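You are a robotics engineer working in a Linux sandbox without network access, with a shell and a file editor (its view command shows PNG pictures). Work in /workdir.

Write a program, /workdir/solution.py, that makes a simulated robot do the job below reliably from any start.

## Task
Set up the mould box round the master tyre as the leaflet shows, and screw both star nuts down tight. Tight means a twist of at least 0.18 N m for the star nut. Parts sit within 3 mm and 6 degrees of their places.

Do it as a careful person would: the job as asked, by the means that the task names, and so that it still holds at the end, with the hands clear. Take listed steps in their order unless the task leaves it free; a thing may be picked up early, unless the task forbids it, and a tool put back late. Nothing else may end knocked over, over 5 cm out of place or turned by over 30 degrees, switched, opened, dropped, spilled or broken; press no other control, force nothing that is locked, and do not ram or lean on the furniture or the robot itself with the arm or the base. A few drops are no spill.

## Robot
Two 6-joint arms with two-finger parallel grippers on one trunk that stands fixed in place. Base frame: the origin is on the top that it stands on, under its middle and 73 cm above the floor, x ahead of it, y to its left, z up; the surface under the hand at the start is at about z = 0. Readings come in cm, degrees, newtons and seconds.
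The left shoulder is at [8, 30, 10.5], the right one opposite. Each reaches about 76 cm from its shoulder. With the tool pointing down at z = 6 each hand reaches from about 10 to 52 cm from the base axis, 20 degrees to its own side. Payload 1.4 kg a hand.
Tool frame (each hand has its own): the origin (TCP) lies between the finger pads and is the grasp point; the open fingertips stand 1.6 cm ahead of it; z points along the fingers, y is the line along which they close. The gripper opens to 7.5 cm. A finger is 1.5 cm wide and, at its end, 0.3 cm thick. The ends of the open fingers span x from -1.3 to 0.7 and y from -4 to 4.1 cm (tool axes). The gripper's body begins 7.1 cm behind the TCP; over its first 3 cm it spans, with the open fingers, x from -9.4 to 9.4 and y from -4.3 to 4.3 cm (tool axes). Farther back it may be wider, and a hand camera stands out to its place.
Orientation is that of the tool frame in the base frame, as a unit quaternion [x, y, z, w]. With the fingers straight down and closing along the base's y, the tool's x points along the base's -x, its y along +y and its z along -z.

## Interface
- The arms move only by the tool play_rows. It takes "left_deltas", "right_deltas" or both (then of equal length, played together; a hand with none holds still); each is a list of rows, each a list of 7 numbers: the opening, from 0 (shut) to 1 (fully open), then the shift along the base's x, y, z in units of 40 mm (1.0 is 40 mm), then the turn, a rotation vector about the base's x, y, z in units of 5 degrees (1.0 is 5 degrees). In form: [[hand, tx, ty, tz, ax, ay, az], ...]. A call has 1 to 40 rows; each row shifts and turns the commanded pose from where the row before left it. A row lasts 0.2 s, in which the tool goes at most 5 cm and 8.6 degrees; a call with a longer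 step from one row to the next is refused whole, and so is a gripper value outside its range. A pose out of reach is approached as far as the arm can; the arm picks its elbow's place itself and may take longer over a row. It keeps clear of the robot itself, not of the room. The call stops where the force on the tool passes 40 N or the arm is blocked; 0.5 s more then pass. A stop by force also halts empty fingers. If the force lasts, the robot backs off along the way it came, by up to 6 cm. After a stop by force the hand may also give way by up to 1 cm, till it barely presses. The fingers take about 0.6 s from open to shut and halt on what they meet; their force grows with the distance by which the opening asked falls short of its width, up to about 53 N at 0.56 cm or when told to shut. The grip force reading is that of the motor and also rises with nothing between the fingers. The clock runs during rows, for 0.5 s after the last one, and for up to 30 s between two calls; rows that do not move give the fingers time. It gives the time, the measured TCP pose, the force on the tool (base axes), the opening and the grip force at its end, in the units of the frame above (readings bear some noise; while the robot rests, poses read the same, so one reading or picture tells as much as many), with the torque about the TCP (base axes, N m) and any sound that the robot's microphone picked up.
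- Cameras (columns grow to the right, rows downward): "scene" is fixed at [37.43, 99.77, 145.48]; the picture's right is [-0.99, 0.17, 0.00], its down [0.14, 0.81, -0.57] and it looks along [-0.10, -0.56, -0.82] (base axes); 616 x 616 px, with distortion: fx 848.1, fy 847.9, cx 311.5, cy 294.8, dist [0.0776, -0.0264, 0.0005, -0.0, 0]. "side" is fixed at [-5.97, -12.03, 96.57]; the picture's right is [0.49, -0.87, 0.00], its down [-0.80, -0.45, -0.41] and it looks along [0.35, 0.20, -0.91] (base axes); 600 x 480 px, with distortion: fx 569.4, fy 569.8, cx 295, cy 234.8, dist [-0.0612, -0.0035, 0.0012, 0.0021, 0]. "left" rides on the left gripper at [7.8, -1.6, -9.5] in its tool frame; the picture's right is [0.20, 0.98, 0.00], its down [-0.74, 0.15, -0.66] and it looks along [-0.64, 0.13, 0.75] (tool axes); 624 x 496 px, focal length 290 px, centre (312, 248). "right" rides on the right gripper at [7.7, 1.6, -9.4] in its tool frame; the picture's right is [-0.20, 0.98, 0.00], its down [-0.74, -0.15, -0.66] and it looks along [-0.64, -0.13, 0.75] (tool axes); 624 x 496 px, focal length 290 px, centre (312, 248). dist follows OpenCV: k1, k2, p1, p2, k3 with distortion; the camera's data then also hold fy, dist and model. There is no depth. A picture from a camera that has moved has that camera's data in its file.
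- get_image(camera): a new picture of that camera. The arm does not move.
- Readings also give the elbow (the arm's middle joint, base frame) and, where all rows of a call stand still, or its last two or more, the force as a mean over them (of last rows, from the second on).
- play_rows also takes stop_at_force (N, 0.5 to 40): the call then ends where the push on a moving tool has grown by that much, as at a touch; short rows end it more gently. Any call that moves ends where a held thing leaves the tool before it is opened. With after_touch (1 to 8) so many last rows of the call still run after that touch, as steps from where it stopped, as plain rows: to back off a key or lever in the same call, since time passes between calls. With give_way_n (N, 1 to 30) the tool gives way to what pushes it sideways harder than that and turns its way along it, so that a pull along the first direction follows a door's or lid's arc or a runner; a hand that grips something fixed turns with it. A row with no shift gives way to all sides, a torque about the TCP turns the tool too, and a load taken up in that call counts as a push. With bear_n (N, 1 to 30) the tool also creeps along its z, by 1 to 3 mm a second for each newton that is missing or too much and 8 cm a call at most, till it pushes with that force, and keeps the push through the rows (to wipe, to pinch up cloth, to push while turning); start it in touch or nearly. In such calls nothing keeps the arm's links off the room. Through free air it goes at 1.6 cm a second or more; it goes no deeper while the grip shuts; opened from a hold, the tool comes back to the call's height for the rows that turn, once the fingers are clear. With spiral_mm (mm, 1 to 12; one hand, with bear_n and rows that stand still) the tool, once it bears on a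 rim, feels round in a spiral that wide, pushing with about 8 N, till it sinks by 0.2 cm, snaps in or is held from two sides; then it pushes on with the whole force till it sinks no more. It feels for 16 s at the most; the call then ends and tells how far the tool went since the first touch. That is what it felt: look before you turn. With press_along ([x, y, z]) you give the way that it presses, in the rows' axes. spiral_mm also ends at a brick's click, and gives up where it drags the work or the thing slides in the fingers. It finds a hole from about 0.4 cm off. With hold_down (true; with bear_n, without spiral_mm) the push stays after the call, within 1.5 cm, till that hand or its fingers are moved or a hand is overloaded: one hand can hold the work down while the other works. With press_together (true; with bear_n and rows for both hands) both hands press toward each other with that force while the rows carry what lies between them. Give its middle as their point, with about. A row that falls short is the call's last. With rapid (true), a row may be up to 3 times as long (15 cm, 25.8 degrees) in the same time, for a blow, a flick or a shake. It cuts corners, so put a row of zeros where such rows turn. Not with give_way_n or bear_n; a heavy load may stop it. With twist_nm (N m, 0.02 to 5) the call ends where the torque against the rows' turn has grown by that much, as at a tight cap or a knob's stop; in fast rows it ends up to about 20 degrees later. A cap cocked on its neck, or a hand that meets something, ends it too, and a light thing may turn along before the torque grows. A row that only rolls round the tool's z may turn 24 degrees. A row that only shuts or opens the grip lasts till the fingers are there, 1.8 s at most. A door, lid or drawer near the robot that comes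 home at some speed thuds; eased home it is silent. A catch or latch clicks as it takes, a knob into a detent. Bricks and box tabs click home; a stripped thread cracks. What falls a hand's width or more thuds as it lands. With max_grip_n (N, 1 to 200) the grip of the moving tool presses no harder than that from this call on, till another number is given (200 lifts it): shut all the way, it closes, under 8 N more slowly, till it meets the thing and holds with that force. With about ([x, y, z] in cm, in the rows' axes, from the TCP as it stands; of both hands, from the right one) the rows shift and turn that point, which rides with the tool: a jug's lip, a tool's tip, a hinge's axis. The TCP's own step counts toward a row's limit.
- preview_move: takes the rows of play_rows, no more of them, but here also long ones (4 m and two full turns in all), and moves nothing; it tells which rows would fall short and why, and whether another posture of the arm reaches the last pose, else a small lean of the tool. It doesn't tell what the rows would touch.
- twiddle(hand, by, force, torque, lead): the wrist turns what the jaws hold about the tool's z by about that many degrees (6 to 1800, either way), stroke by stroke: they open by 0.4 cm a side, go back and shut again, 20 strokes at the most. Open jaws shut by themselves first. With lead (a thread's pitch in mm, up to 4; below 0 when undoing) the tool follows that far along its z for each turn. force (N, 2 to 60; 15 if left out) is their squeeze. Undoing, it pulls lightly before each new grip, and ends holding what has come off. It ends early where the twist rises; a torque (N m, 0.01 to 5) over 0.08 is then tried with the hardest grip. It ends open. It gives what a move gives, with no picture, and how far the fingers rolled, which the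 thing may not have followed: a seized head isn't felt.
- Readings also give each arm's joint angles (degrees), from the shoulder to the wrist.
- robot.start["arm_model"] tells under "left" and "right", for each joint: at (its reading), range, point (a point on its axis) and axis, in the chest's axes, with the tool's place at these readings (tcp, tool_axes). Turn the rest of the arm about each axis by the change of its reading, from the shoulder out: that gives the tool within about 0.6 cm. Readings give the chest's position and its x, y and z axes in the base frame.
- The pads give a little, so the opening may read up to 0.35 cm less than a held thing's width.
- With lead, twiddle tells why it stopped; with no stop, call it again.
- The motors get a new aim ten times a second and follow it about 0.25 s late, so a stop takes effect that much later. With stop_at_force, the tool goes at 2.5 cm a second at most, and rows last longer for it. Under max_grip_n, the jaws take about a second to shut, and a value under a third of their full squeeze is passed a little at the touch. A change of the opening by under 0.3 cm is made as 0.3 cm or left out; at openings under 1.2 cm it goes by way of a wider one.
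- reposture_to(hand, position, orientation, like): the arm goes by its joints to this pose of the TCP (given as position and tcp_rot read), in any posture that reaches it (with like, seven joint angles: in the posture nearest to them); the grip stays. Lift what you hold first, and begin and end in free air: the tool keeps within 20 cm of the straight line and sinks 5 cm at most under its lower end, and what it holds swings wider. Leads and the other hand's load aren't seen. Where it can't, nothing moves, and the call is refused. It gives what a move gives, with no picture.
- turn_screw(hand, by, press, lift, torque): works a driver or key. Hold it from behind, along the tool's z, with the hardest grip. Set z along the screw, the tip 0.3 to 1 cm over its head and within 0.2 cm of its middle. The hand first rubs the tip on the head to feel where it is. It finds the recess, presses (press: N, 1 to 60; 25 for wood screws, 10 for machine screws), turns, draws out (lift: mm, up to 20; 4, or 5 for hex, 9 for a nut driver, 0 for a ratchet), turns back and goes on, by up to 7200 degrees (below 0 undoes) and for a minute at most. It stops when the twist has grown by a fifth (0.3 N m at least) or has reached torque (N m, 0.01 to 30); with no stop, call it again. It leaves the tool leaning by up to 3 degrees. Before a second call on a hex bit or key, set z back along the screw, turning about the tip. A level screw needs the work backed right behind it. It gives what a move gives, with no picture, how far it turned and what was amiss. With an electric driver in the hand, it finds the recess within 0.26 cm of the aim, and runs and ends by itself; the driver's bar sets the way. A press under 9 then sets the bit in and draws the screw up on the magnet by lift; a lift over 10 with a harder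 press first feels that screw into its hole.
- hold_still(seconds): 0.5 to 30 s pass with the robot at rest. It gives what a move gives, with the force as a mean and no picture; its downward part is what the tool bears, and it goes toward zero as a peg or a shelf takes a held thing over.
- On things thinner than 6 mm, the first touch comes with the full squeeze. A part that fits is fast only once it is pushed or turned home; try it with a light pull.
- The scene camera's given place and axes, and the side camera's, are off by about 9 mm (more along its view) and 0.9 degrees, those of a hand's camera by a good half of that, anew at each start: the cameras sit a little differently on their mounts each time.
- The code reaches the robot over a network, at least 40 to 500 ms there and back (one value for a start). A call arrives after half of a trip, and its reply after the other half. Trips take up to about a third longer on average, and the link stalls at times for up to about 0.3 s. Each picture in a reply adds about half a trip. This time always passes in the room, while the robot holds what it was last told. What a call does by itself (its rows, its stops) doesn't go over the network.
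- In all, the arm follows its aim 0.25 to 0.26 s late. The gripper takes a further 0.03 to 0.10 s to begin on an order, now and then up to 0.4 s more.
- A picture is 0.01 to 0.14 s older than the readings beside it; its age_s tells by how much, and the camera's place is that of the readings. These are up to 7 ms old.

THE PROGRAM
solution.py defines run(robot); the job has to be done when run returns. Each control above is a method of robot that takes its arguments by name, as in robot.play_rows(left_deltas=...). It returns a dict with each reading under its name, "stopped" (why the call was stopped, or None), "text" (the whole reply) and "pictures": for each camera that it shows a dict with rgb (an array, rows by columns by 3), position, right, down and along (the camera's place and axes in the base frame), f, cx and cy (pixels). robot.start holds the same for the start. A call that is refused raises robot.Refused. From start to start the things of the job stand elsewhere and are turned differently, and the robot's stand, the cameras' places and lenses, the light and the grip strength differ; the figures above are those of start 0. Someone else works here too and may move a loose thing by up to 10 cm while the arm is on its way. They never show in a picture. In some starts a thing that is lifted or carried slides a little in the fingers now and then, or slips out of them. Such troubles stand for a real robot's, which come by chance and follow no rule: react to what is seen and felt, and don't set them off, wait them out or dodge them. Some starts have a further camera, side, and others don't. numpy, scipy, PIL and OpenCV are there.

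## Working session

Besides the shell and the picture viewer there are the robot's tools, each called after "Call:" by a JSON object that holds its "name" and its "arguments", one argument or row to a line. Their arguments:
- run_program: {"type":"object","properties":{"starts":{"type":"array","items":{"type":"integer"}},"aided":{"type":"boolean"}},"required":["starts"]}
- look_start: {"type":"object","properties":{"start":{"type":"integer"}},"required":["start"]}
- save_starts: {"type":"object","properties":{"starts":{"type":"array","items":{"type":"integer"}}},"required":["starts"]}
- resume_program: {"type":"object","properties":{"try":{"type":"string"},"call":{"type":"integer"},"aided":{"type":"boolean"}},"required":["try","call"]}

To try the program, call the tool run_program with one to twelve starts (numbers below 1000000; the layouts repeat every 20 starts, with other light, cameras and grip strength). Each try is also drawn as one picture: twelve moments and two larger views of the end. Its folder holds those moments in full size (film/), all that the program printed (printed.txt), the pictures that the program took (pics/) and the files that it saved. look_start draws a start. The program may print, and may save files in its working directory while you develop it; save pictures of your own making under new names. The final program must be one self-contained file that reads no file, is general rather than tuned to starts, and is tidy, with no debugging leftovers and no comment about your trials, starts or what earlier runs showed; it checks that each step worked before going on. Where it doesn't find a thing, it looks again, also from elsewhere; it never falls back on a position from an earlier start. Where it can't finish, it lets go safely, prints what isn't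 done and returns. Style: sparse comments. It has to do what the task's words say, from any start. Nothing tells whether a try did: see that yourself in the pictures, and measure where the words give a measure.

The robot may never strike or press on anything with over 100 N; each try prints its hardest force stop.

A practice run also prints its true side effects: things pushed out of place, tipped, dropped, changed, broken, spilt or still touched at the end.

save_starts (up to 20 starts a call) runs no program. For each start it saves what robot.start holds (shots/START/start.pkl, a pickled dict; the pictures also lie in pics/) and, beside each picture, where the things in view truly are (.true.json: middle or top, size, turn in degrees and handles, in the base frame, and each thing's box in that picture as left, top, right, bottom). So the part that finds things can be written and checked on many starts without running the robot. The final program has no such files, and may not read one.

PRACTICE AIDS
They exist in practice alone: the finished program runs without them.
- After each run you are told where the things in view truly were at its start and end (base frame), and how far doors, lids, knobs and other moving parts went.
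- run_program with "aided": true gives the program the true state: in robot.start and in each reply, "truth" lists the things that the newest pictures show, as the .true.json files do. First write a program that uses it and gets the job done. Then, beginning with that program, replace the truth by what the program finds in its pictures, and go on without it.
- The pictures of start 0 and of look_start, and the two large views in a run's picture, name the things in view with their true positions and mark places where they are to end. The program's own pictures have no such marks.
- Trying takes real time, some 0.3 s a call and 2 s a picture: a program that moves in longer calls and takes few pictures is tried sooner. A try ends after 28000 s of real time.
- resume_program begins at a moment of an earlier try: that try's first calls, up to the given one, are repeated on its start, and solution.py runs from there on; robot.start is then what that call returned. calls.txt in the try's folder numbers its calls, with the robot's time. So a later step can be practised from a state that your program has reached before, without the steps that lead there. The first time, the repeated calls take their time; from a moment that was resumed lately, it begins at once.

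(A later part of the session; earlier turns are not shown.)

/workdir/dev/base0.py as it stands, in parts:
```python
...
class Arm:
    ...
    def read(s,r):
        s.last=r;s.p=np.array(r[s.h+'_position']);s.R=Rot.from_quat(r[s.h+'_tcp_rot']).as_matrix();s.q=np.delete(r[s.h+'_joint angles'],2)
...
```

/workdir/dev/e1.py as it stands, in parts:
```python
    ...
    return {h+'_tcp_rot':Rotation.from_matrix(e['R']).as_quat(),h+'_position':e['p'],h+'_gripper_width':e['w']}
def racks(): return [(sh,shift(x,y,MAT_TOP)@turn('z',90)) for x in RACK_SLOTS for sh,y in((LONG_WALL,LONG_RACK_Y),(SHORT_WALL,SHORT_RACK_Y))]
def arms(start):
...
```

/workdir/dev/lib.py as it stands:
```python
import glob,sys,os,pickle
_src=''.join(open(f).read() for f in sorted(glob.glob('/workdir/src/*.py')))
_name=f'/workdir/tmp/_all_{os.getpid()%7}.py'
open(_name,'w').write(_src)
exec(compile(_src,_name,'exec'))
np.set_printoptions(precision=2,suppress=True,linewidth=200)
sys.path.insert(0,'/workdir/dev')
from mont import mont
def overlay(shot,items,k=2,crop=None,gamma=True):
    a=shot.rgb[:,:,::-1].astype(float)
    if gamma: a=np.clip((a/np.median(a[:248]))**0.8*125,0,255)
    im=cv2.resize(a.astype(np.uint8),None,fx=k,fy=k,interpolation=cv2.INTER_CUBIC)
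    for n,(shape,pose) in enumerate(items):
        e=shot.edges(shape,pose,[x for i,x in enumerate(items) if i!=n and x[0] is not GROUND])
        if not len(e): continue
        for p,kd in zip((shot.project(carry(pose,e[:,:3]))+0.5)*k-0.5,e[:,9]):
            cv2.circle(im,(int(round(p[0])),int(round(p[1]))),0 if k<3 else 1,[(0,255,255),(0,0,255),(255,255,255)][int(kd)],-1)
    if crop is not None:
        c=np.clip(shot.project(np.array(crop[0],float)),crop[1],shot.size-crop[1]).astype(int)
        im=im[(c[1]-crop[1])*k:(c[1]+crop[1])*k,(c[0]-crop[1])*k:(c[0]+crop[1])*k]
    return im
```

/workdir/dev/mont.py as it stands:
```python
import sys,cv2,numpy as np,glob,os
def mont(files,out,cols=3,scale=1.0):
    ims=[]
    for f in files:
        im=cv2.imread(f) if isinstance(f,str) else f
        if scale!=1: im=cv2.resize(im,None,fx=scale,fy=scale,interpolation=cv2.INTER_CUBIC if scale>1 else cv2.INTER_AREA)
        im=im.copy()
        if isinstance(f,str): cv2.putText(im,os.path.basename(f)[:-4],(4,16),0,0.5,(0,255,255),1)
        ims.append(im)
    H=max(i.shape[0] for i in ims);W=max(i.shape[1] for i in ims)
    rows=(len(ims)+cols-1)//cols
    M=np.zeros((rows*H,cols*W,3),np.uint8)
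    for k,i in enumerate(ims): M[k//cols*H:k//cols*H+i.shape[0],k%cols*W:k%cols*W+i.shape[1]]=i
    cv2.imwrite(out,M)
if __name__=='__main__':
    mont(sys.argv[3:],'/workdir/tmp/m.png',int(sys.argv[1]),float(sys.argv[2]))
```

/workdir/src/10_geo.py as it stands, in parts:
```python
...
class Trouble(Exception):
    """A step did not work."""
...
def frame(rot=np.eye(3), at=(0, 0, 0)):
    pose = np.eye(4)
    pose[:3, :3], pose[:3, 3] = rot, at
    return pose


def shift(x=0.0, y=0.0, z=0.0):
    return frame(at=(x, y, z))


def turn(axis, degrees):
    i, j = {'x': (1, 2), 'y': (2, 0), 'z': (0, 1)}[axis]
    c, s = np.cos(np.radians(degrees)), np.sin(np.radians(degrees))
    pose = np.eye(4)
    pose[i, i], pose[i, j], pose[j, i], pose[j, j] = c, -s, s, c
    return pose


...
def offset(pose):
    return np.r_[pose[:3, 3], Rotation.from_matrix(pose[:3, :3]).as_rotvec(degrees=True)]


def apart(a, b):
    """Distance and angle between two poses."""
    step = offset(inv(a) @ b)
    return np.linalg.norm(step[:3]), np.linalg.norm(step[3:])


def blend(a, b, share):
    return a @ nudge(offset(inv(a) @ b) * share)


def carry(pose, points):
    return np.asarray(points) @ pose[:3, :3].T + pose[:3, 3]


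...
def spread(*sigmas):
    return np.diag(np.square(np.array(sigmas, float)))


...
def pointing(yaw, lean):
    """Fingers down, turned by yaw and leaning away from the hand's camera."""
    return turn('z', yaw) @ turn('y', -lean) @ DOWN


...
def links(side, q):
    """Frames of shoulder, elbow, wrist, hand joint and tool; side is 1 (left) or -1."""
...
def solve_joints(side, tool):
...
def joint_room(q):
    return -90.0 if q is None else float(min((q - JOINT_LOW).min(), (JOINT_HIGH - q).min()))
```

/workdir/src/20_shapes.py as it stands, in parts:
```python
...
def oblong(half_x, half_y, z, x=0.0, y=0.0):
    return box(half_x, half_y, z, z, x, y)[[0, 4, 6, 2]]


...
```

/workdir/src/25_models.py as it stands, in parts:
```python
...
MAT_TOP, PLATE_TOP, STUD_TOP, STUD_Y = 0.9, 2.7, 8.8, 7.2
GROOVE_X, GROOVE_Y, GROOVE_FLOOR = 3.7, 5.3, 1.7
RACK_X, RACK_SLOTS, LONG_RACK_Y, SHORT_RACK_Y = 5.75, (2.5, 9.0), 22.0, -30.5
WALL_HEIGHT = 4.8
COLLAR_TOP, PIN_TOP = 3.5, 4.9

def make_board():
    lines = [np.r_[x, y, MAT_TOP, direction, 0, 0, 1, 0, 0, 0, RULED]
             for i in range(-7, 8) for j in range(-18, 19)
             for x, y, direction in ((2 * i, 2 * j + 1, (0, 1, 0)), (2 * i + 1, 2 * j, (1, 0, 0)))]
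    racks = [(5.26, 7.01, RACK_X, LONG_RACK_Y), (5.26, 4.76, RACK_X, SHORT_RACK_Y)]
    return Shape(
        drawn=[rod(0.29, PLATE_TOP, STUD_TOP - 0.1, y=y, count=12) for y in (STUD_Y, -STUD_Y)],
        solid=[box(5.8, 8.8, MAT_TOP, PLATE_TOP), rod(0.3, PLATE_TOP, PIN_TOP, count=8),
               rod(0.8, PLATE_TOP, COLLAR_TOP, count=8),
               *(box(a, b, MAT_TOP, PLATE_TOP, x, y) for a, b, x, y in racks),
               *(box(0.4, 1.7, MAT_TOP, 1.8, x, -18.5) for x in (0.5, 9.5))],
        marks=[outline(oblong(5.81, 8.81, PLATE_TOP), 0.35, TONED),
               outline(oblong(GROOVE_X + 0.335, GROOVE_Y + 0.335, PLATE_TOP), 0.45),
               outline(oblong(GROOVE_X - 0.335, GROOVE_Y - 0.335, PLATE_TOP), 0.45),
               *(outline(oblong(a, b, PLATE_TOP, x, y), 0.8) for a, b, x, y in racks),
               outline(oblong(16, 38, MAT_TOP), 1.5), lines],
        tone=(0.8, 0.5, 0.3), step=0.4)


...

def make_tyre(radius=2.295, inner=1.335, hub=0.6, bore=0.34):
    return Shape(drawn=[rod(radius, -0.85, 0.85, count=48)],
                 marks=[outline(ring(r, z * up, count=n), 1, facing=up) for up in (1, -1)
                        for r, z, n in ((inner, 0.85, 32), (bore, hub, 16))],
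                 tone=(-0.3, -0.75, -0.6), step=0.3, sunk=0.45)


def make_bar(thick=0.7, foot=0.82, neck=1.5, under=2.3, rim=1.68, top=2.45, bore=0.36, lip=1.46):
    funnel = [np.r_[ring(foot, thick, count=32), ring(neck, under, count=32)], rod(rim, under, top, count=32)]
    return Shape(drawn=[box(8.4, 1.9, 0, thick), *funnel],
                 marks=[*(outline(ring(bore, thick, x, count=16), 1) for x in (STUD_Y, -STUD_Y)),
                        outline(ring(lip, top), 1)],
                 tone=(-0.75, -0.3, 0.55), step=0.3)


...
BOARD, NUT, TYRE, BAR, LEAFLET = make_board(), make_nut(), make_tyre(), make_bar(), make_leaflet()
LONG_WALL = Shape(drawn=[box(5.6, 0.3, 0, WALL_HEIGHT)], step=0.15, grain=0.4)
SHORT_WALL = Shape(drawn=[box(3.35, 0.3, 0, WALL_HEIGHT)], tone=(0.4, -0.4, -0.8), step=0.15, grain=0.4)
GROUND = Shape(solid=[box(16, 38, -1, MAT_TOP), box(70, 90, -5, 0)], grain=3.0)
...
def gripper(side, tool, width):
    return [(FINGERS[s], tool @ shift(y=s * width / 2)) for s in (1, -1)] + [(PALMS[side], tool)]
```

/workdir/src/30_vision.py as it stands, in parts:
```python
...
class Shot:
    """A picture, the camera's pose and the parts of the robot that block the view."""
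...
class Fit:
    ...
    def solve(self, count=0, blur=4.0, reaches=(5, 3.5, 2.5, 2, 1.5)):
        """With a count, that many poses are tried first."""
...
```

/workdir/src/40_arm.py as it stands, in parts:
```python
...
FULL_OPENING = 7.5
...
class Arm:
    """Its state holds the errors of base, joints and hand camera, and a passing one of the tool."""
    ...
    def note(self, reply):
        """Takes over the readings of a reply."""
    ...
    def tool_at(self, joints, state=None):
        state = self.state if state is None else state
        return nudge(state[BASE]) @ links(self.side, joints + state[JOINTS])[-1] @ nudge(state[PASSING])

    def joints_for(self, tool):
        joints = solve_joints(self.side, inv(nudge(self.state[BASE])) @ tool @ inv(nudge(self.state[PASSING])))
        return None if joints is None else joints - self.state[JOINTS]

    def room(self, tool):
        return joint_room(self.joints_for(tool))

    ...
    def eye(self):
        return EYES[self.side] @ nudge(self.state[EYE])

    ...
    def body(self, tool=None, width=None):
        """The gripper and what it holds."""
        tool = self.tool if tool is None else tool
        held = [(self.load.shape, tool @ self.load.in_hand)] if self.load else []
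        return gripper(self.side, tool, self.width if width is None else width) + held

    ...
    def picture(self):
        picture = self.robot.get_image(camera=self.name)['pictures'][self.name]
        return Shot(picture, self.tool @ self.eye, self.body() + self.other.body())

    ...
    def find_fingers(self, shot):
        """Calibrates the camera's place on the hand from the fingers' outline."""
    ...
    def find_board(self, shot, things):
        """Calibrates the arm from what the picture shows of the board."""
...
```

View /workdir/tmp/m.png

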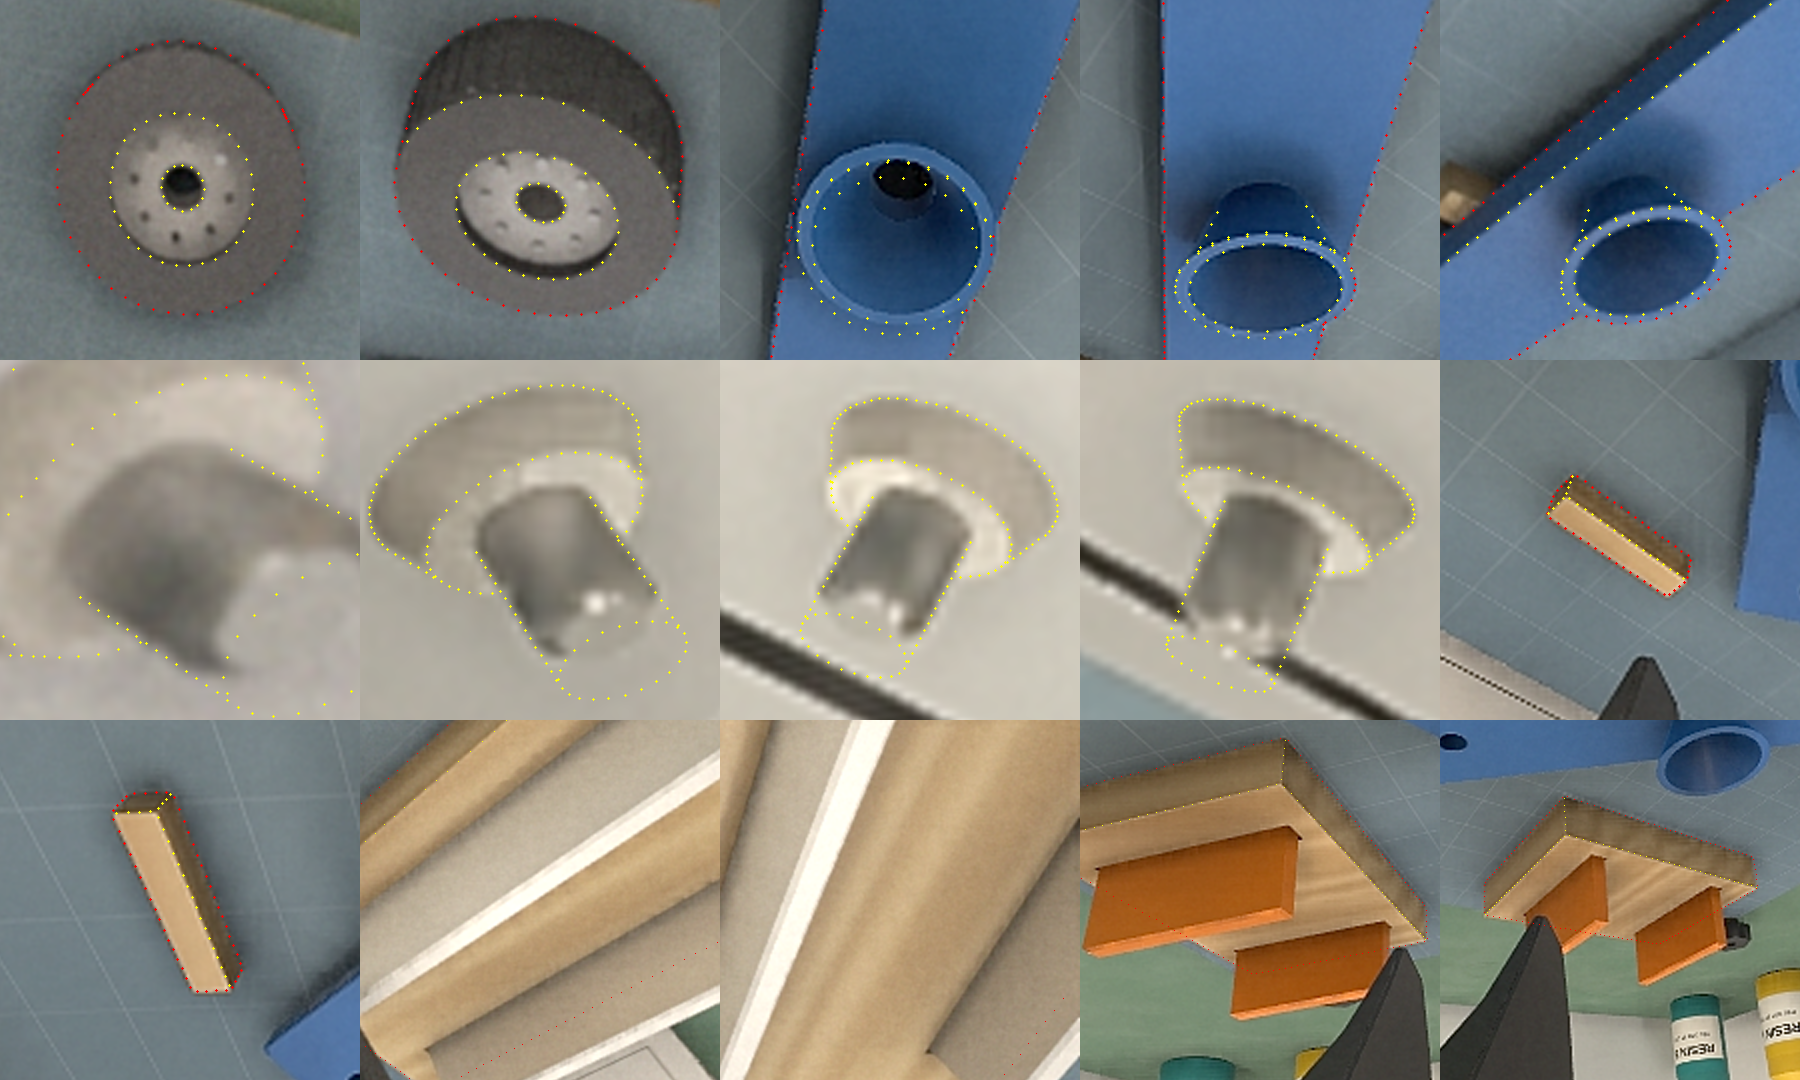

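```bash
cd /workdir; python - <<'E'
s=open('src/25_models.py').read()
s=s.replace("inner=1.335, hub=0.6, bore=0.34","inner=1.335, hub=0.455, bore=0.41")
s=s.replace("thick=0.7, foot=0.82, neck=1.5, under=2.3, rim=1.68, top=2.45, bore=0.36, lip=1.46","thick=0.71, foot=0.85, neck=1.53, under=2.28, rim=1.7, top=2.38, bore=0.36, lip=1.46")
s=s.replace("RACK_X, RACK_SLOTS, LONG_RACK_Y, SHORT_RACK_Y = 5.75, (2.5, 9.0), 22.0, -30.5","RACK_X, RACK_TOP, RACK_SLOTS, LONG_RACK_Y, SHORT_RACK_Y = 5.8, 2.65, (2.55, 9.05), 22.0, -30.5")
s=s.replace("COLLAR_TOP, PIN_TOP = 3.5, 4.9","COLLAR_TOP, PIN_TOP = 3.2, 4.55")
s=s.replace("[(5.26, 7.01, RACK_X, LONG_RACK_Y), (5.26, 4.76, RACK_X, SHORT_RACK_Y)]","[(5.27, 7.01, RACK_X, LONG_RACK_Y), (5.27, 4.3, RACK_X, SHORT_RACK_Y)]")
s=s.replace("rod(0.3, PLATE_TOP, PIN_TOP, count=8)","rod(0.39, PLATE_TOP, PIN_TOP, count=8)")
s=s.replace("box(a, b, MAT_TOP, PLATE_TOP, x, y) for","box(a, b, MAT_TOP, RACK_TOP, x, y) for").replace("oblong(a, b, PLATE_TOP, x, y), 0.8)","oblong(a, b, RACK_TOP, x, y), 0.6)")
s=s.replace("box(0.4, 1.7, MAT_TOP, 1.8, x, -18.5) for x in (0.5, 9.5)","box(0.4, 1.7, MAT_TOP, 1.77, x, -18.5) for x in (0.53, 9.53)")
s=s.replace("box(5.6, 0.3, 0, WALL_HEIGHT)","box(5.6, 0.3, -2.4, 2.4)").replace("box(3.35, 0.3, 0, WALL_HEIGHT)","box(3.35, 0.3, -2.4, 2.4)")
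open('src/25_models.py','w').write(s)
E
sed -i 's/shift(x,y,MAT_TOP)/shift(x,y,MAT_TOP+2.4)/' dev/e1.py
cat >> src/40_arm.py <<'E'

    # Motion

    def play(self, poses, **options):
        """Takes the tool's reading through the poses; gives the reply."""
        rows, last = [], self.reading
        for pose in poses:
            spin = Rotation.from_matrix(pose[:3, :3] @ last[:3, :3].T).as_rotvec(degrees=True)
            rows.append(np.r_[self.opening / FULL_OPENING, (pose - last)[:3, 3] / 4, spin / 5].tolist())
            last = pose
        for first in range(0, len(rows), 40):
            reply = self.call('play_rows', **{self.name + '_deltas': rows[first:first + 40]}, **options)
            if reply['stopped']:
                break
        return reply

    def call(self, control, **arguments):
        reply = getattr(self.robot, control)(**arguments)
        self.note(reply)
        self.other.note(reply)
        return reply

    def reading_for(self, tool):
        joints = self.joints_for(tool)
        if joint_room(joints) < -1:
            raise Trouble('a pose is out of reach')
        return links(self.side, joints)[-1]

    def slide(self, tool, pace=1.0, **options):
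        """Moves in a straight line, by pace cm a row."""
        start = self.tool
        far, angle = apart(start, tool)
        count = max(1, int(np.ceil(max(far / pace, angle / min(6, 4 * pace)))))
        return self.play([self.reading_for(blend(start, tool, (i + 1) / count)) for i in range(count)], **options)

    def sweep(self, corners):
        """The joint angles on straight lines through the corners, about 2.5 cm apart."""
        path = []
        for a, b in zip(corners, corners[1:]):
            far, angle = apart(links(self.side, a)[-1], links(self.side, b)[-1])
            count = int(max(abs(b - a).max() / 5, far / 2.5, angle / 6)) + 1
            path += [a + (b - a) * (i + 1) / count for i in range(count)]
        return path

    def raised(self, joints, height):
        joints = self.joints_for(shift(z=height) @ self.tool_at(joints)) if height else joints
        return None if joints is None else np.clip(joints, JOINT_LOW + 1, JOINT_HIGH - 1)

    def route(self, goal, things):
        """A path of joint angles that keeps clear of the things."""
        def clearance(joints):
            return gap(self.body(self.tool_at(joints)), things, 2.0)

        ends = [(joints, self.tool_at(joints), clearance(joints)) for joints in (self.joints, goal)]

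        def is_clear(joints):
            tool = self.tool_at(joints)
            needed = min(1.9, *(free - 0.15 + 0.1 * apart(tool, end)[0] for _, end, free in ends))
            return clearance(joints) > needed

        for heights in sorted(itertools.product((0, 3, 6, 10, 15), repeat=2), key=sum):
            vias = [self.raised(end[0], height) for end, height in zip(ends, heights) if height]
            if all(via is not None for via in vias):
                path = self.sweep([self.joints, *vias, goal])
                between = [(a + b) / 2 for a, b in zip([self.joints, *path], path)]
                if all(map(is_clear, path + between)):
                    return path
        raise Trouble('no free way for the arm')

    def travel(self, goal, things):
        """Goes to a pose, or to joint angles, round the things."""
        goal = self.joints_for(goal) if goal.ndim == 2 else goal
        if joint_room(goal) < 0:
            raise Trouble('a pose is out of reach')
        reply = self.play([links(self.side, joints)[-1] for joints in self.route(goal, things)])
        if apart(self.tool, self.tool_at(goal))[0] > 2.5:
            raise Trouble('the arm did not get there')
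        return reply

    def set_opening(self, width, **options):
        self.opening = float(np.clip(width, 0, FULL_OPENING))
        return self.play([self.reading], **options)
E
cat > dev/h.py <<'E'
from lib import *
import time
class Rec:
    def __init__(s,r): s.r=r;s.start=r.start;s.Refused=r.Refused;s.n=0;s.log=[];s.truth=r.start.get('truth')
    def __getattr__(s,k):
        f=getattr(s.r,k)
        def g(**a):
            r=f(**a);s.n+=1;s.truth=r.get('truth',s.truth);s.last=r
            s.log.append((k,a,{x:y for x,y in r.items() if x not in('pictures','truth')}))
            if r.get('stopped') or k not in('play_rows','get_image') or any(x in a for x in('bear_n','twist_nm')): print('   >>',s.n,k,tell(r))
            return r
        return g
def tell(r):
    return ' | '.join(l for l in r['text'].split('\n') if not l.startswith(('left_','right_','chest','time_s','truth')))[:400]
class Part:
    def __init__(s,shape,pose): s.shape,s.pose,s.in_hand=shape,pose,None
class Env:
    def __init__(s,robot):
        s.r=Rec(robot);s.L=Arm(s.r,'left');s.R=Arm(s.r,'right');s.L.other=s.R;s.R.other=s.L;s.shots=[]
        tr=robot.start['truth'];s.c=np.array([t['centre'] for t in tr if t['name']=='mould base plate'][0]);s.c[2]=0
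        s.parts={}
        for nm,sh,y in(('long',LONG_WALL,LONG_RACK_Y),('short',SHORT_WALL,SHORT_RACK_Y)):
            for i,x in enumerate(RACK_SLOTS): s.parts[nm+str(i)]=Part(sh,shift(x,y,MAT_TOP+2.4)@turn('z',90))
        k=0
        for t in tr:
            p=frame(at=np.array(t['centre'])-s.c)@turn('z',t['yaw'])
            if t['name']=='master tyre': s.parts['tyre']=Part(TYRE,p)
            if t['name']=='pouring bar': s.parts['bar']=Part(BAR,p@shift(z=-1.25))
            if t['name']=='star nut': s.parts['nut%d'%k]=Part(NUT,p);k+=1
        for a in(s.L,s.R):
            a.find_fingers(Shot(robot.start['pictures'][a.name],a.eye,[]))
            a.state[:2]=-s.c[:2];a.doubt[0,0]=a.doubt[1,1]=1;a.doubt[5,5]=.7
    def things(s,*but): return [(p.shape,p.pose) for p in s.parts.values() if p.in_hand is None and p not in but]
    def obst(s,a,*but): return s.things(*but)+[(BOARD,np.eye(4)),(GROUND,np.eye(4)),(LEAFLET,shift(16))]+a.other.body()
    def go(s,a,T): a.travel(T,s.obst(a))
    def park(s,a): s.go(a,links_q(a))
    def look(s,a,tag=''):
        sh=a.picture();T=a.tool;a.find_board(sh,s.things());f=sh.fit
        print('  look',len(s.shots),tag,sh.located,'v%.2f sh%.2f n%d st%.1f'%(sh.vague,f.share,f.found,f.strain),offset(inv(T)@a.tool))
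        s.shots.append(dict(pic=dict(rgb=sh.rgb,f=sh.focal,cx=312,cy=248),camera=sh.camera,tool=a.tool,width=a.width,side=a.side,tag=tag,parts={k:(p.pose if p.in_hand is None else a.tool@p.in_hand) for k,p in s.parts.items()},truth=s.r.truth))
        return sh
    def true(s,name,near=None):
        t=[t for t in s.r.truth if name in t['name']]
        if not t: return None
        if near is not None: t=[min(t,key=lambda t:np.linalg.norm(np.array(t['centre'])-s.c-near))]
        return np.array(t[0]['centre'])-s.c,t[0]['yaw'],t[0]['tilt']
    def calibrate(s,a):
        for yaw,lean,x,y,z in((-20,25,-8,8,17),(40,10,-2,10,14),(-70,15,0,6,14)):
            T=shift(x,y*a.side,z)@pointing(yaw*a.side,lean)
            if a.room(T)>3: s.go(a,T);s.look(a,'cal')
    def locate(s,p,sh,sg=(.3,.3,.04,.3,.3,10),count=500):
        f=Fit(p.shape,p.pose,frame(at=p.pose[:3,3]),spread(*sg),[sh],s.things(p)+[(BOARD,np.eye(4))]).solve(count)
        print('  locate sh%.2f n%d'%(f.share,f.found),f.step,np.sqrt(np.diag(f.left)));p.pose=f.pose;return f
    def inhand(s,a,sh,sg=(.1,.04,.1,1,2,1)):
        p=a.load;sh.blockers=gripper(a.side,a.tool,a.width)
        f=Fit(p.shape,a.tool@p.in_hand,a.tool,spread(*sg),[sh]).solve(500)
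        print('  inhand sh%.2f n%d'%(f.share,f.found),f.step,np.sqrt(np.diag(f.left)));p.in_hand=inv(a.tool)@f.pose;s.shots[-1]['parts']={k:(q.pose if q.in_hand is None else a.tool@q.in_hand) for k,q in s.parts.items()};return f
    def err(s,a,T): d=a.tool@inv(T);return np.r_[a.tool[:3,3]-T[:3,3],offset(d)[3:]]
    def save(s): pickle.dump(dict(shots=s.shots,log=s.r.log,c=s.c),open('log.pkl','wb'))
def links_q(a): return solve_joints(a.side,shift(21,33*a.side,19)@pointing(0,0))
E
cat > solution.py <<'E'
import sys; sys.path.insert(0,'/workdir/dev')
from h import *
def run(robot):
    E=Env(robot);L,R=E.L,E.R
    try:
        E.park(R);E.calibrate(L)
        rng=np.random.default_rng(1)
        for k in range(8):
            T=shift(rng.uniform(-4,4),rng.uniform(0,8),11)@pointing(rng.uniform(-90,30),rng.uniform(0,15))
            E.go(L,T);print('T',E.err(L,T))
            for i in range(4):
                if k%2==0: L.slide(T)
                else:
                    q=L.joints_for(T)
                    L.play([links(1,q+a*np.array([1,1,1,2,2,2]))[-1] for a in(.6,.6,-.5,-.5,.4,.4,-.3,-.3,.2,.2,-.1,-.1,0)])
                print('   ',k%2,E.err(L,T),L.joints-L.joints_for(T),E.r.last['left_force'])
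    finally: E.save()
E
python -c "
import sys;sys.path.insert(0,'dev')
from lib import *
print(solve_joints(1,shift(21,33,19)@pointing(0,0)))"
```

```text
[ -8.79 -14.5  102.22  92.28  90.    -8.79]
```

Call:
{"name": "run_program", "arguments": {
  "starts": [0],
  "aided": true
}}

```text
start 0: the program crashed; ended at 0 s after 0 calls; force stops 0; side effects: none; picture: runs/008_start0/film.png
truly, at the start (base frame, cm): master tyre middle [22.5, 24.4, 1.8], turned 23.0 degrees; long mould wall middle [33.7, 32.3, 3.3], turned -90.0 degrees; short mould wall middle [33.7, -20.2, 3.3], turned -90.0 degrees; long mould wall middle [40.2, 32.3, 3.3], turned -90.0 degrees; short mould wall middle [40.2, -20.2, 3.3], turned -90.0 degrees; pouring bar middle [36.2, -8.2, 3.1], turned 0.0 degrees; star nut middle [29.0, -3.2, 1.7], turned -19.0 degrees; star nut middle [21.9, -19.9, 1.7], turned -81.0 degrees; mould base plate middle [31.2, 10.3, 4.9], turned -90.0 degrees; mould project board middle [31.2, 10.3, 1.4], turned -90.0 degrees; yellow resin bottle middle [62.7, -32.7, 6.3], turned -98.0 degrees; teal resin bottle middle [59.7, -42.2, 6.3], turned -118.0 degrees; mould leaflet middle [57.8, 9.5, 13.3], turned -88.0 degrees; silicone tub middle [59.7, 59.3, 5.0], turned -76.0 degrees
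truly, at the end (base frame, cm): master tyre middle [22.5, 24.4, 1.8], turned 23.0 degrees; long mould wall middle [33.7, 32.3, 3.3], turned -90.0 degrees; short mould wall middle [33.7, -20.2, 3.3], turned -90.0 degrees; long mould wall middle [40.2, 32.3, 3.3], turned -90.0 degrees; short mould wall middle [40.2, -20.2, 3.3], turned -90.0 degrees; pouring bar middle [36.2, -8.2, 3.1], turned 0.0 degrees; star nut middle [29.0, -3.2, 1.7], turned -19.0 degrees; star nut middle [21.9, -19.9, 1.7], turned -81.0 degrees; mould base plate middle [31.2, 10.3, 4.9], turned -90.0 degrees; mould project board middle [31.2, 10.3, 1.4], turned -90.0 degrees; yellow resin bottle middle [62.7, -32.7, 6.3], turned -98.0 degrees; teal resin bottle middle [59.7, -42.2, 6.3], turned -118.0 degrees; mould leaflet middle [57.8, 9.5, 13.3], turned -88.0 degrees; silicone tub middle [59.7, 59.3, 5.0], turned -76.0 degrees
Traceback (most recent call last):
  File "solution.py", line 6, in run
    E.park(R);E.calibrate(L)
    ~~~~~~^^^
  File "/workdir/dev/h.py", line 36, in park
    def park(s,a): s.go(a,links_q(a))
                   ~~~~^^^^^^^^^^^^^^
  File "/workdir/dev/h.py", line 35, in go
    def go(s,a,T): a.travel(T,s.obst(a))
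                   ~~~~~~~~^^^^^^^^^^^^^
  File "/workdir/tmp/_all_3.py", line 690, in travel
    raise Trouble('a pose is out of reach')
lib.Trouble: a pose is out of reach
```

```bash
cd /workdir; python -c "
import sys;sys.path.insert(0,'dev')
from lib import *
for q in([-10,-15,95,75,90,0],[-20,-25,110,75,90,0],[-20,-30,120,75,90,0],[-25,-20,105,80,90,0]):
    L=links(1,np.array(q,float));print(q,L[1][:3,3],L[2][:3,3],L[-1][:3,3],L[-1][:3,2])"
sed -i 's/^def links_q.*/def links_q(a): return np.array([-20,-20,105,78,90,0.])/' dev/h.py
```

```text
[-10, -15, 95, 75, 90, 0] [ 1.24 29.16 36.  ] [23.98 33.17 46.16] [30.05 34.24 22.53] [ 0.42  0.07 -0.91]
[-20, -25, 110, 75, 90, 0] [-2.6  26.87 34.43] [19.84 35.04 42.54] [23.68 36.43 18.45] [ 0.32  0.12 -0.94]
[-20, -30, 120, 75, 90, 0] [-4.52 26.17 33.36] [18.5  34.55 39.36] [20.35 35.22 15.01] [ 0.24  0.09 -0.97]
[-25, -20, 105, 80, 90, 0] [-0.37 27.03 35.31] [21.28 37.12 43.42] [23.06 37.96 19.07] [ 0.23  0.11 -0.97]
```

Call:
{"name": "run_program", "arguments": {
  "starts": [0],
  "aided": true
}}

```text
start 0: the program ran to its end; ended at 110 s after 47 calls; force stops 0; side effects: none; picture: runs/009_start0/film.png
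truly, at the start (base frame, cm): master tyre middle [22.5, 24.4, 1.8], turned 23.0 degrees; long mould wall middle [33.7, 32.3, 3.3], turned -90.0 degrees; short mould wall middle [33.7, -20.2, 3.3], turned -90.0 degrees; long mould wall middle [40.2, 32.3, 3.3], turned -90.0 degrees; short mould wall middle [40.2, -20.2, 3.3], turned -90.0 degrees; pouring bar middle [36.2, -8.2, 3.1], turned 0.0 degrees; star nut middle [29.0, -3.2, 1.7], turned -19.0 degrees; star nut middle [21.9, -19.9, 1.7], turned -81.0 degrees; mould base plate middle [31.2, 10.3, 4.9], turned -90.0 degrees; mould project board middle [31.2, 10.3, 1.4], turned -90.0 degrees; yellow resin bottle middle [62.7, -32.7, 6.3], turned -98.0 degrees; teal resin bottle middle [59.7, -42.2, 6.3], turned -118.0 degrees; mould leaflet middle [57.8, 9.5, 13.3], turned -88.0 degrees; silicone tub middle [59.7, 59.3, 5.0], turned -76.0 degrees
truly, at the end (base frame, cm): master tyre middle [22.5, 24.4, 1.8], turned 23.0 degrees; long mould wall middle [33.7, 32.3, 3.3], turned -90.0 degrees; short mould wall middle [33.7, -20.2, 3.3], turned -90.0 degrees; long mould wall middle [40.2, 32.3, 3.3], turned -90.0 degrees; short mould wall middle [40.2, -20.2, 3.3], turned -90.0 degrees; pouring bar middle [36.2, -8.2, 3.1], turned 0.0 degrees; star nut middle [29.0, -3.2, 1.7], turned -19.0 degrees; star nut middle [21.9, -19.9, 1.7], turned -81.0 degrees; mould base plate middle [31.2, 10.3, 4.9], turned -90.0 degrees; mould project board middle [31.2, 10.3, 1.4], turned -90.0 degrees; mould leaflet middle [57.8, 9.5, 13.3], turned -88.0 degrees; teal resin bottle middle [59.7, -42.2, 6.3], turned -118.0 degrees; yellow resin bottle middle [62.7, -32.7, 6.3], turned -98.0 degrees
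3.7, -3.0, 2.1]
    0 [-0.04  0.04 -0.03  0.31  0.22 -0.32] [ 0.07  0.22 -0.19  0.3   0.11 -0.27] [-1.4, 1.4, -2.1]
    0 [ 0.06 -0.01 -0.04  0.07 -0.13 -0.22] [ 0.04  0.07 -0.01 -0.14  0.11 -0.2 ] [1.3, -1.0, 0.6]
    0 [ 0.03 -0.03 -0.02  0.08 -0.13 -0.34] [ 0.11  0.04 -0.02 -0.1   0.11 -0.25] [1.1, -1.6, 0.2]
T [-0.04 -0.02  0.09  0.18  0.17  0.25]
    1 [-0.05  0.03 -0.05 -0.4  -0.05 -0.17] [-0.18 -0.35  0.46 -0.34 -0.36 -0.31] [1.9, -1.5, 0.7]
    1 [ 0.05  0.08 -0.02  0.08 -0.03  0.36] [-0.16  0.04  0.01 -0.03  0.11  0.19] [-2.1, 1.7, -1.0]
    1 [-0.05 -0.06  0.03  0.1   0.21 -0.17] [ 0.15  0.18 -0.24  0.3  -0.02 -0.02] [-2.1, 1.0, -0.9]
    1 [ 0.    0.05  0.02  0.05 -0.15 -0.15] [-0.01 -0.16  0.12 -0.06  0.11 -0.16] [-1.5, 0.2, -0.2]
T [-0.03 -0.09  0.31 -0.44 -0.28  0.76]
    0 [-0.05 -0.02 -0.03 -0.16  0.08 -0.07] [-0.   -0.11  0.17 -0.1  -0.18 -0.07] [0.0, -1.0, 0.3]
    0 [ 0.04  0.04 -0.04  0.04 -0.06 -0.32] [-0.04 -0.02  0.13 -0.11  0.05 -0.36] [0.9, -0.6, 0.8]
    0 [-0.    0.07 -0.22  0.39  0.27 -0.33] [ 0.    0.32  0.18 -0.05  0.12 -0.33] [1.8, -2.2, 0.0]
    0 [-0.03  0.02 -0.2   0.46  0.22  0.09] [ 0.12  0.37  0.09 -0.01  0.24  0.2 ] [-0.5, 1.1, -0.5]
T [-0.24 -0.05  0.05 -0.35  0.16 -0.48]
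    1 [ 0.25 -0.05  0.11  0.05 -0.52  0.47] [ 0.01  0.13 -0.37 -0.18  0.42  0.38] [1.1, -0.9, 0.1]
    1 [ 0.07  0.09 -0.02  0.22 -0.11  0.09] [-0.06  0.04 -0.01 -0.01  0.24 -0.04] [-3.9, 0.7, -2.5]
    1 [ 0.02 -0.08 -0.02  0.01 -0.05 -0.05] [ 0.13  0.09 -0.07 -0.06  0.05  0.06] [-1.9, 1.3, -0.4]
    1 [-0.03 -0.03  0.03  0.09  0.16 -0.17] [ 0.08  0.14 -0.25  0.29 -0.03 -0.09] [-2.2, 1.3, -2.1]
T [-0.11  0.01  0.08 -0.28 -0.64 -0.05]
    0 [ 0.11  0.08 -0.02  0.04  0.23  0.07] [-0.22  0.38 -0.45  0.29 -0.07 -0.14] [-1.6, 0.7, -0.6]
    0 [ 0.08 -0.01 -0.01  0.02  0.12 -0.04] [-0.05  0.3  -0.37  0.19 -0.04 -0.08] [0.5, -0.3, -0.4]
    0 [ 0.02  0.07 -0.06  0.04  0.23 -0.04] [-0.13  0.19 -0.1   0.13 -0.07 -0.16] [-3.0, 2.2, -2.5]
    0 [-0.04 -0.11 -0.01  0.06 -0.13  0.2 ] [ 0.22 -0.08  0.13 -0.14  0.13  0.41] [6.5, -1.6, 2.8]
T [ 0.18  0.03  0.1  -0.14  0.08  0.24]
    1 [-0.23 -0.02 -0.04  0.15 -0.12 -0.11] [ 0.35 -0.46  0.59 -0.17  0.19  0.23] [-0.6, 1.2, 0.7]
    1 [0.02 0.07 0.03 0.08 0.02 0.02] [-0.1   0.01 -0.08  0.11  0.06 -0.08] [-0.8, 0.7, -0.9]
    1 [-0.05 -0.02 -0.02 -0.    0.16 -0.23] [ 0.07  0.06  0.01  0.07 -0.08 -0.16] [-0.1, 0.2, -1.5]
    1 [ 0.03 -0.05  0.04 -0.2  -0.15 -0.09] [ 0.02 -0.1  -0.02 -0.1  -0.11 -0.07] [0.6, -0.8, 1.0]
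```

```bash
cd /workdir; cat >> dev/h.py <<'E'
def settle(a,T,point=(0,0,0),tol=0.05,n=6):
    for i in range(n):
        d=carry(a.tool,point)-carry(T,point)
        if np.linalg.norm(d*(1,1,.4))<tol and apart(a.tool,T)[1]<0.35: break
        a.slide(T)
    print('  settle',i,carry(a.tool,point)-carry(T,point),round(apart(a.tool,T)[1],2))
def st(E,a,T=None):
    l=E.r.last
    print('   at',a.tool[:3,3] if T is None else E.err(a,T),'F',l[a.name+'_force'],'T',l[a.name+'_wrist_torque'],'w',a.width,l[a.name+'_gripper_force'])
def pick(E,a,p,g,w,lift=4,force=25,sg=(.3,.3,.04,.3,.3,10),gape=2.0):
    a.opening=min(7.5,w+gape)
    E.go(a,shift(z=4.5)@p.pose@g);sh=E.look(a,'pre');E.locate(p,sh,sg)
    T=p.pose@g;a.slide(shift(z=2.4)@T);settle(a,shift(z=2.4)@T,tol=.1);a.slide(T,.6);settle(a,T,tol=.08)
    a.set_opening(0,max_grip_n=force);st(E,a,T)
    p.in_hand=inv(a.tool)@p.pose;p.in_hand[1,3]=0;a.load=p
    a.slide(shift(z=lift)@a.tool,.5);st(E,a)
    sh=E.look(a,'held');E.inhand(a,sh)
def hover(E,a,goal,h,point):
    p=a.load
    E.go(a,shift(z=h+2)@goal@inv(p.in_hand));sh=E.look(a,'hover');E.inhand(a,sh,(.05,.03,.05,.5,1,.5))
    T=shift(z=h+.25)@goal@inv(p.in_hand);a.slide(T,.6);settle(a,T,carry(p.in_hand,point),tol=.1);sh=E.look(a,'hover2');E.inhand(a,sh,(.05,.03,.05,.5,1,.5))
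    T=shift(z=h+.25)@goal@inv(p.in_hand);settle(a,T,carry(p.in_hand,point))
def release(E,a,w,up=4,gape=.7):
    p=a.load;a.set_opening(w+gape);st(E,a);p.pose=a.tool@p.in_hand;p.in_hand=None;a.load=None
    a.slide(shift(z=up)@a.tool,.6);sh=E.look(a,'after');E.locate(p,sh,(.1,.1,.2,2,2,1))
    print('  pose',offset(p.pose))
def quiet():
    sys.stdout=open('log.txt','w',buffering=1)
E
cat > solution.py <<'E'
import sys; sys.path.insert(0,'/workdir/dev')
from h import *
def down(E,a,goal,h,extra=0.3,step=0.3):
    T=goal@inv(a.load.in_hand);z0=a.tool[2,3];n=int((h+.25+extra)/step)+1
    for i in range(n):
        a.play([shift(z=-step/2)@a.reading,shift(z=-step)@a.reading]);st(E,a,T)
        if a.tool[2,3]-T[2,3]>h+.25-step*(i+1)+0.55: break
def run(robot):
    quiet();E=Env(robot);L,R=E.L,E.R
    try:
        E.park(R);E.calibrate(L)
        p=E.parts['tyre'];p.pose=frame(at=p.pose[:3,3]);print('TYRE')
        pick(E,L,p,shift(z=0.95)@pointing(-20,0),4.6,sg=(.3,.3,.04,.3,.3,.1))
        goal=shift(z=3.65);hover(E,L,goal,1.75,(0,0,-.5));down(E,L,goal,1.75)
        release(E,L,4.6);print(E.true('tyre'))
        for i in(0,1):
            p=E.parts['long%d'%i];print('LONG')
            pick(E,L,p,shift(z=1.9)@pointing(180,0),.6,sg=(.1,.1,.04,1,1,.5),lift=3.5)
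            goal=shift(3.7*(2*i-1),0,GROOVE_FLOOR+2.4)@turn('z',90);hover(E,L,goal,1.0,(0,0,-2.4));down(E,L,goal,1.0)
            release(E,L,.6);print(E.true('long',goal[:3,3]))
    finally: E.save()
E
```

```text
(no output)
```

Call:
{"name": "run_program", "arguments": {
  "starts": [0],
  "aided": true
}}

```text
start 0: the program crashed; ended at 70 s after 40 calls; force stops 0; side effects: long wall is still touched; picture: runs/010_start0/film.png
truly, at the start (base frame, cm): master tyre middle [22.5, 24.4, 1.8], turned 23.0 degrees; long mould wall middle [33.7, 32.3, 3.3], turned -90.0 degrees; short mould wall middle [33.7, -20.2, 3.3], turned -90.0 degrees; long mould wall middle [40.2, 32.3, 3.3], turned -90.0 degrees; short mould wall middle [40.2, -20.2, 3.3], turned -90.0 degrees; pouring bar middle [36.2, -8.2, 3.1], turned 0.0 degrees; star nut middle [29.0, -3.2, 1.7], turned -19.0 degrees; star nut middle [21.9, -19.9, 1.7], turned -81.0 degrees; mould base plate middle [31.2, 10.3, 4.9], turned -90.0 degrees; mould project board middle [31.2, 10.3, 1.4], turned -90.0 degrees; yellow resin bottle middle [62.7, -32.7, 6.3], turned -98.0 degrees; teal resin bottle middle [59.7, -42.2, 6.3], turned -118.0 degrees; mould leaflet middle [57.8, 9.5, 13.3], turned -88.0 degrees; silicone tub middle [59.7, 59.3, 5.0], turned -76.0 degrees
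truly, at the end (base frame, cm): master tyre middle [31.2, 10.3, 4.1], turned 22.0 degrees; long mould wall middle [33.7, 32.3, 6.6], turned -90.0 degrees; short mould wall middle [33.7, -20.2, 3.3], turned -90.0 degrees; long mould wall middle [40.2, 32.3, 3.3], turned -90.0 degrees; short mould wall middle [40.2, -20.2, 3.3], turned -90.0 degrees; pouring bar middle [36.2, -8.2, 3.1], turned 0.0 degrees; star nut middle [29.0, -3.2, 1.7], turned -19.0 degrees; star nut middle [21.9, -19.9, 1.7], turned -80.0 degrees; mould base plate middle [31.2, 10.3, 4.9], turned -90.0 degrees; mould project board middle [31.2, 10.3, 1.4], turned -90.0 degrees; mould leaflet middle [57.8, 9.5, 13.3], turned -88.0 degrees; silicone tub middle [59.7, 59.3, 5.0], turned -76.0 degrees; teal resin bottle middle [59.7, -42.2, 6.3], turned -118.0 degrees; yellow resin bottle middle [62.7, -32.7, 6.3], turned -98.0 degrees
Traceback (most recent call last):
  File "solution.py", line 19, in run
    goal=shift(3.7*(2*i-1),0,GROOVE_FLOOR+2.4)@turn('z',90);hover(E,L,goal,1.0,(0,0,-2.4));down(E,L,goal,1.0)
                                                            ~~~~~^^^^^^^^^^^^^^^^^^^^^^^^^
  File "/workdir/dev/h.py", line 80, in hover
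    E.go(a,shift(z=h+2)@goal@inv(p.in_hand));sh=E.look(a,'hover');E.inhand(a,sh,(.05,.03,.05,.5,1,.5))
    ~~~~^^^^^^^^^^^^^^^^^^^^^^^^^^^^^^^^^^^^
  File "/workdir/dev/h.py", line 35, in go
    def go(s,a,T): a.travel(T,s.obst(a))
                   ~~~~~~~~^^^^^^^^^^^^^
  File "/workdir/tmp/_all_2.py", line 691, in travel
    reply = self.play([links(self.side, joints)[-1] for joints in self.route(goal, things)])
                                                                  ~~~~~~~~~~^^^^^^^^^^^^^^
  File "/workdir/tmp/_all_2.py", line 684, in route
    raise Trouble('no free way for the arm')
lib.Trouble: no free way for the arm
```

```bash
cd /workdir; cat $(ls -d runs/* | tail -1)/log.txt | cut -c1-170
```

```text
  look 0 cal False v2.39 sh0.32 n243 st3.3 [0. 0. 0. 0. 0. 0.]
  look 1 cal False v2.44 sh0.38 n165 st1.7 [0. 0. 0. 0. 0. 0.]
  look 2 cal True v2.46 sh0.92 n634 st1.8 [-0.1  -0.18 -0.2  -2.36 -0.56  0.04]
TYRE
  look 3 pre True v0.33 sh0.86 n454 st1.8 [-0.02 -0.11  0.01  0.16 -0.2  -0.05]
  locate sh0.60 n98 [-0.01  0.01 -0.   -0.01 -0.04 -0.  ] [0.02 0.01 0.03 0.28 0.26 0.1 ]
  settle 1 [ 0.01  0.03 -0.03] 0.18
  settle 0 [-0.01  0.03  0.02] 0.27
   at [-0.07  0.04 -0.13  0.08  0.31 -0.14] F [-0.9, 0.1, 0.3] T [-0.01, 0.01, -0.02] w 4.52 25.7
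   at [-8.81 14.17  6.39] F [0.6, 0.2, -2.0] T [-0.02, -0.04, 0.01] w 4.48 25.7
  look 4 held True v0.20 sh0.86 n403 st4.9 [-0.11  0.05 -0.02  0.08 -0.31 -0.05]
  inhand sh0.75 n89 [-0.   -0.    0.13 -0.19  0.05 -0.  ] [0.02 0.01 0.03 0.48 0.43 1.  ]
  look 5 hover True v0.25 sh0.81 n445 st4.0 [ 0.06 -0.11  0.22 -0.02  0.04 -0.13]
  inhand sh0.81 n99 [-0.01  0.    0.01 -0.01  0.21 -0.  ] [0.02 0.01 0.02 0.36 0.33 0.5 ]
  settle 0 [-0.05 -0.03  0.12] 0.27
  look 6 hover2 True v0.12 sh0.79 n398 st4.0 [ 0.01  0.03 -0.1  -0.02 -0.    0.  ]
  inhand sh0.81 n99 [ 0.    0.   -0.   -0.01 -0.02 -0.  ] [0.02 0.01 0.02 0.37 0.33 0.5 ]
  settle 1 [-0.03 -0.02 -0.08] 0.18
   at [ 0.1  -0.03  1.68 -0.04 -0.09 -0.09] F [0.0, -1.2, 2.0] T [0.03, 0.03, 0.01] w 4.48 25.3
   at [ 0.04 -0.06  1.39 -0.03  0.02 -0.1 ] F [0.8, -1.1, 0.4] T [0.01, 0.0, 0.02] w 4.48 26.1
   at [ 0.02 -0.01  1.12 -0.03  0.03 -0.22] F [0.1, -1.0, 0.7] T [0.03, 0.05, -0.01] w 4.48 25.6
   at [ 0.02 -0.04  0.68  0.21  0.1  -0.23] F [0.8, 0.1, 0.5] T [0.02, 0.02, 0.0] w 4.48 25.9
   at [ 0.01 -0.01  0.39  0.21  0.1  -0.23] F [1.0, 0.7, 0.0] T [0.01, 0.03, 0.03] w 4.48 25.7
   at [ 0.04 -0.02  0.34  0.21  0.1  -0.23] F [0.7, -0.2, 2.2] T [-0.02, -0.08, 0.03] w 4.48 25.3
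   at [ 0.05 -0.03  0.35  0.21  0.1  -0.23] F [1.6, -0.7, 4.4] T [-0.02, -0.06, 0.02] w 4.48 25.3
   at [ 0.05 -0.04  0.34  0.21  0.1  -0.23] F [3.3, -1.6, 6.6] T [0.03, -0.06, 0.0] w 4.48 26.4
   at [ 0.03 -0.05  4.58] F [-0.9, 0.0, 1.3] T [0.04, 0.04, 0.0] w 5.28 0.1
  look 7 after True v0.19 sh0.80 n446 st1.6 [-0.08 -0.06  0.02 -0.02 -0.06 -0.03]
  locate sh0.75 n108 [-0.14  0.05  0.41 -0.25  0.2   0.  ] [0.02 0.01 0.03 0.61 0.46 1.  ]
  pose [-0.02 -0.03  4.02 -0.37 -0.22 -0.23]
(array([0. , 0. , 4.1]), 22.0, 0)
LONG
  look 8 pre True v0.24 sh0.95 n349 st5.7 [-0.14  0.11 -0.04  0.05  0.12  0.24]
  locate sh0.98 n121 [-0.04  0.03 -0.01  0.16 -0.02 -0.06] [0.02 0.02 0.04 0.48 0.41 0.09]
  settle 0 [-0.   -0.05 -0.06] 0.27
  settle 2 [-0.    0.01 -0.11] 0.3
   at [ 0.07  0.02 -0.12  0.    0.    0.15] F [-0.1, -0.2, -0.5] T [-0.02, -0.03, -0.01] w 0.53 27.3
   at [ 2.5  22.03  8.37] F [0.2, -0.5, -0.8] T [0.03, -0.03, -0.02] w 0.53 27.5
  look 9 held True v0.19 sh0.89 n263 st1.3 [-0.01  0.08  0.01  0.09  0.02  0.02]
  inhand sh0.97 n131 [ 0.03 -0.01 -0.02  0.04 -0.36 -0.33] [0.01 0.01 0.07 0.11 0.18 0.12]
```

```bash
cd /workdir/dev; cat > v.py <<'E'
from lib import *
SH=dict(tyre='TYRE',long='LONG_WALL',shor='SHORT_WALL',bar='BAR',nut0='NUT',nut1='NUT')
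def load(run=None):
    run=sorted(glob.glob('/workdir/runs/*'))[-1] if run is None else glob.glob(f'/workdir/runs/{run}*')[0]
    return pickle.load(open(run+'/log.pkl','rb'))
def mk(e): return Shot(e['pic'],e['camera'],gripper(e['side'],e['tool'],e['width']))
def items(e): return [(BOARD,np.eye(4))]+[(globals()[SH[k[:4]]],p) for k,p in e['parts'].items()]
if __name__=='__main__':
    D=load(sys.argv[1] if sys.argv[1]!='-' else None)
    mont([overlay(mk(D['shots'][int(i)]),items(D['shots'][int(i)]),2)[:680] for i in sys.argv[2:]],'/workdir/tmp/m.png',2,0.75)
E
python v.py - 0 1 6 9
```

```text
(no output)
```

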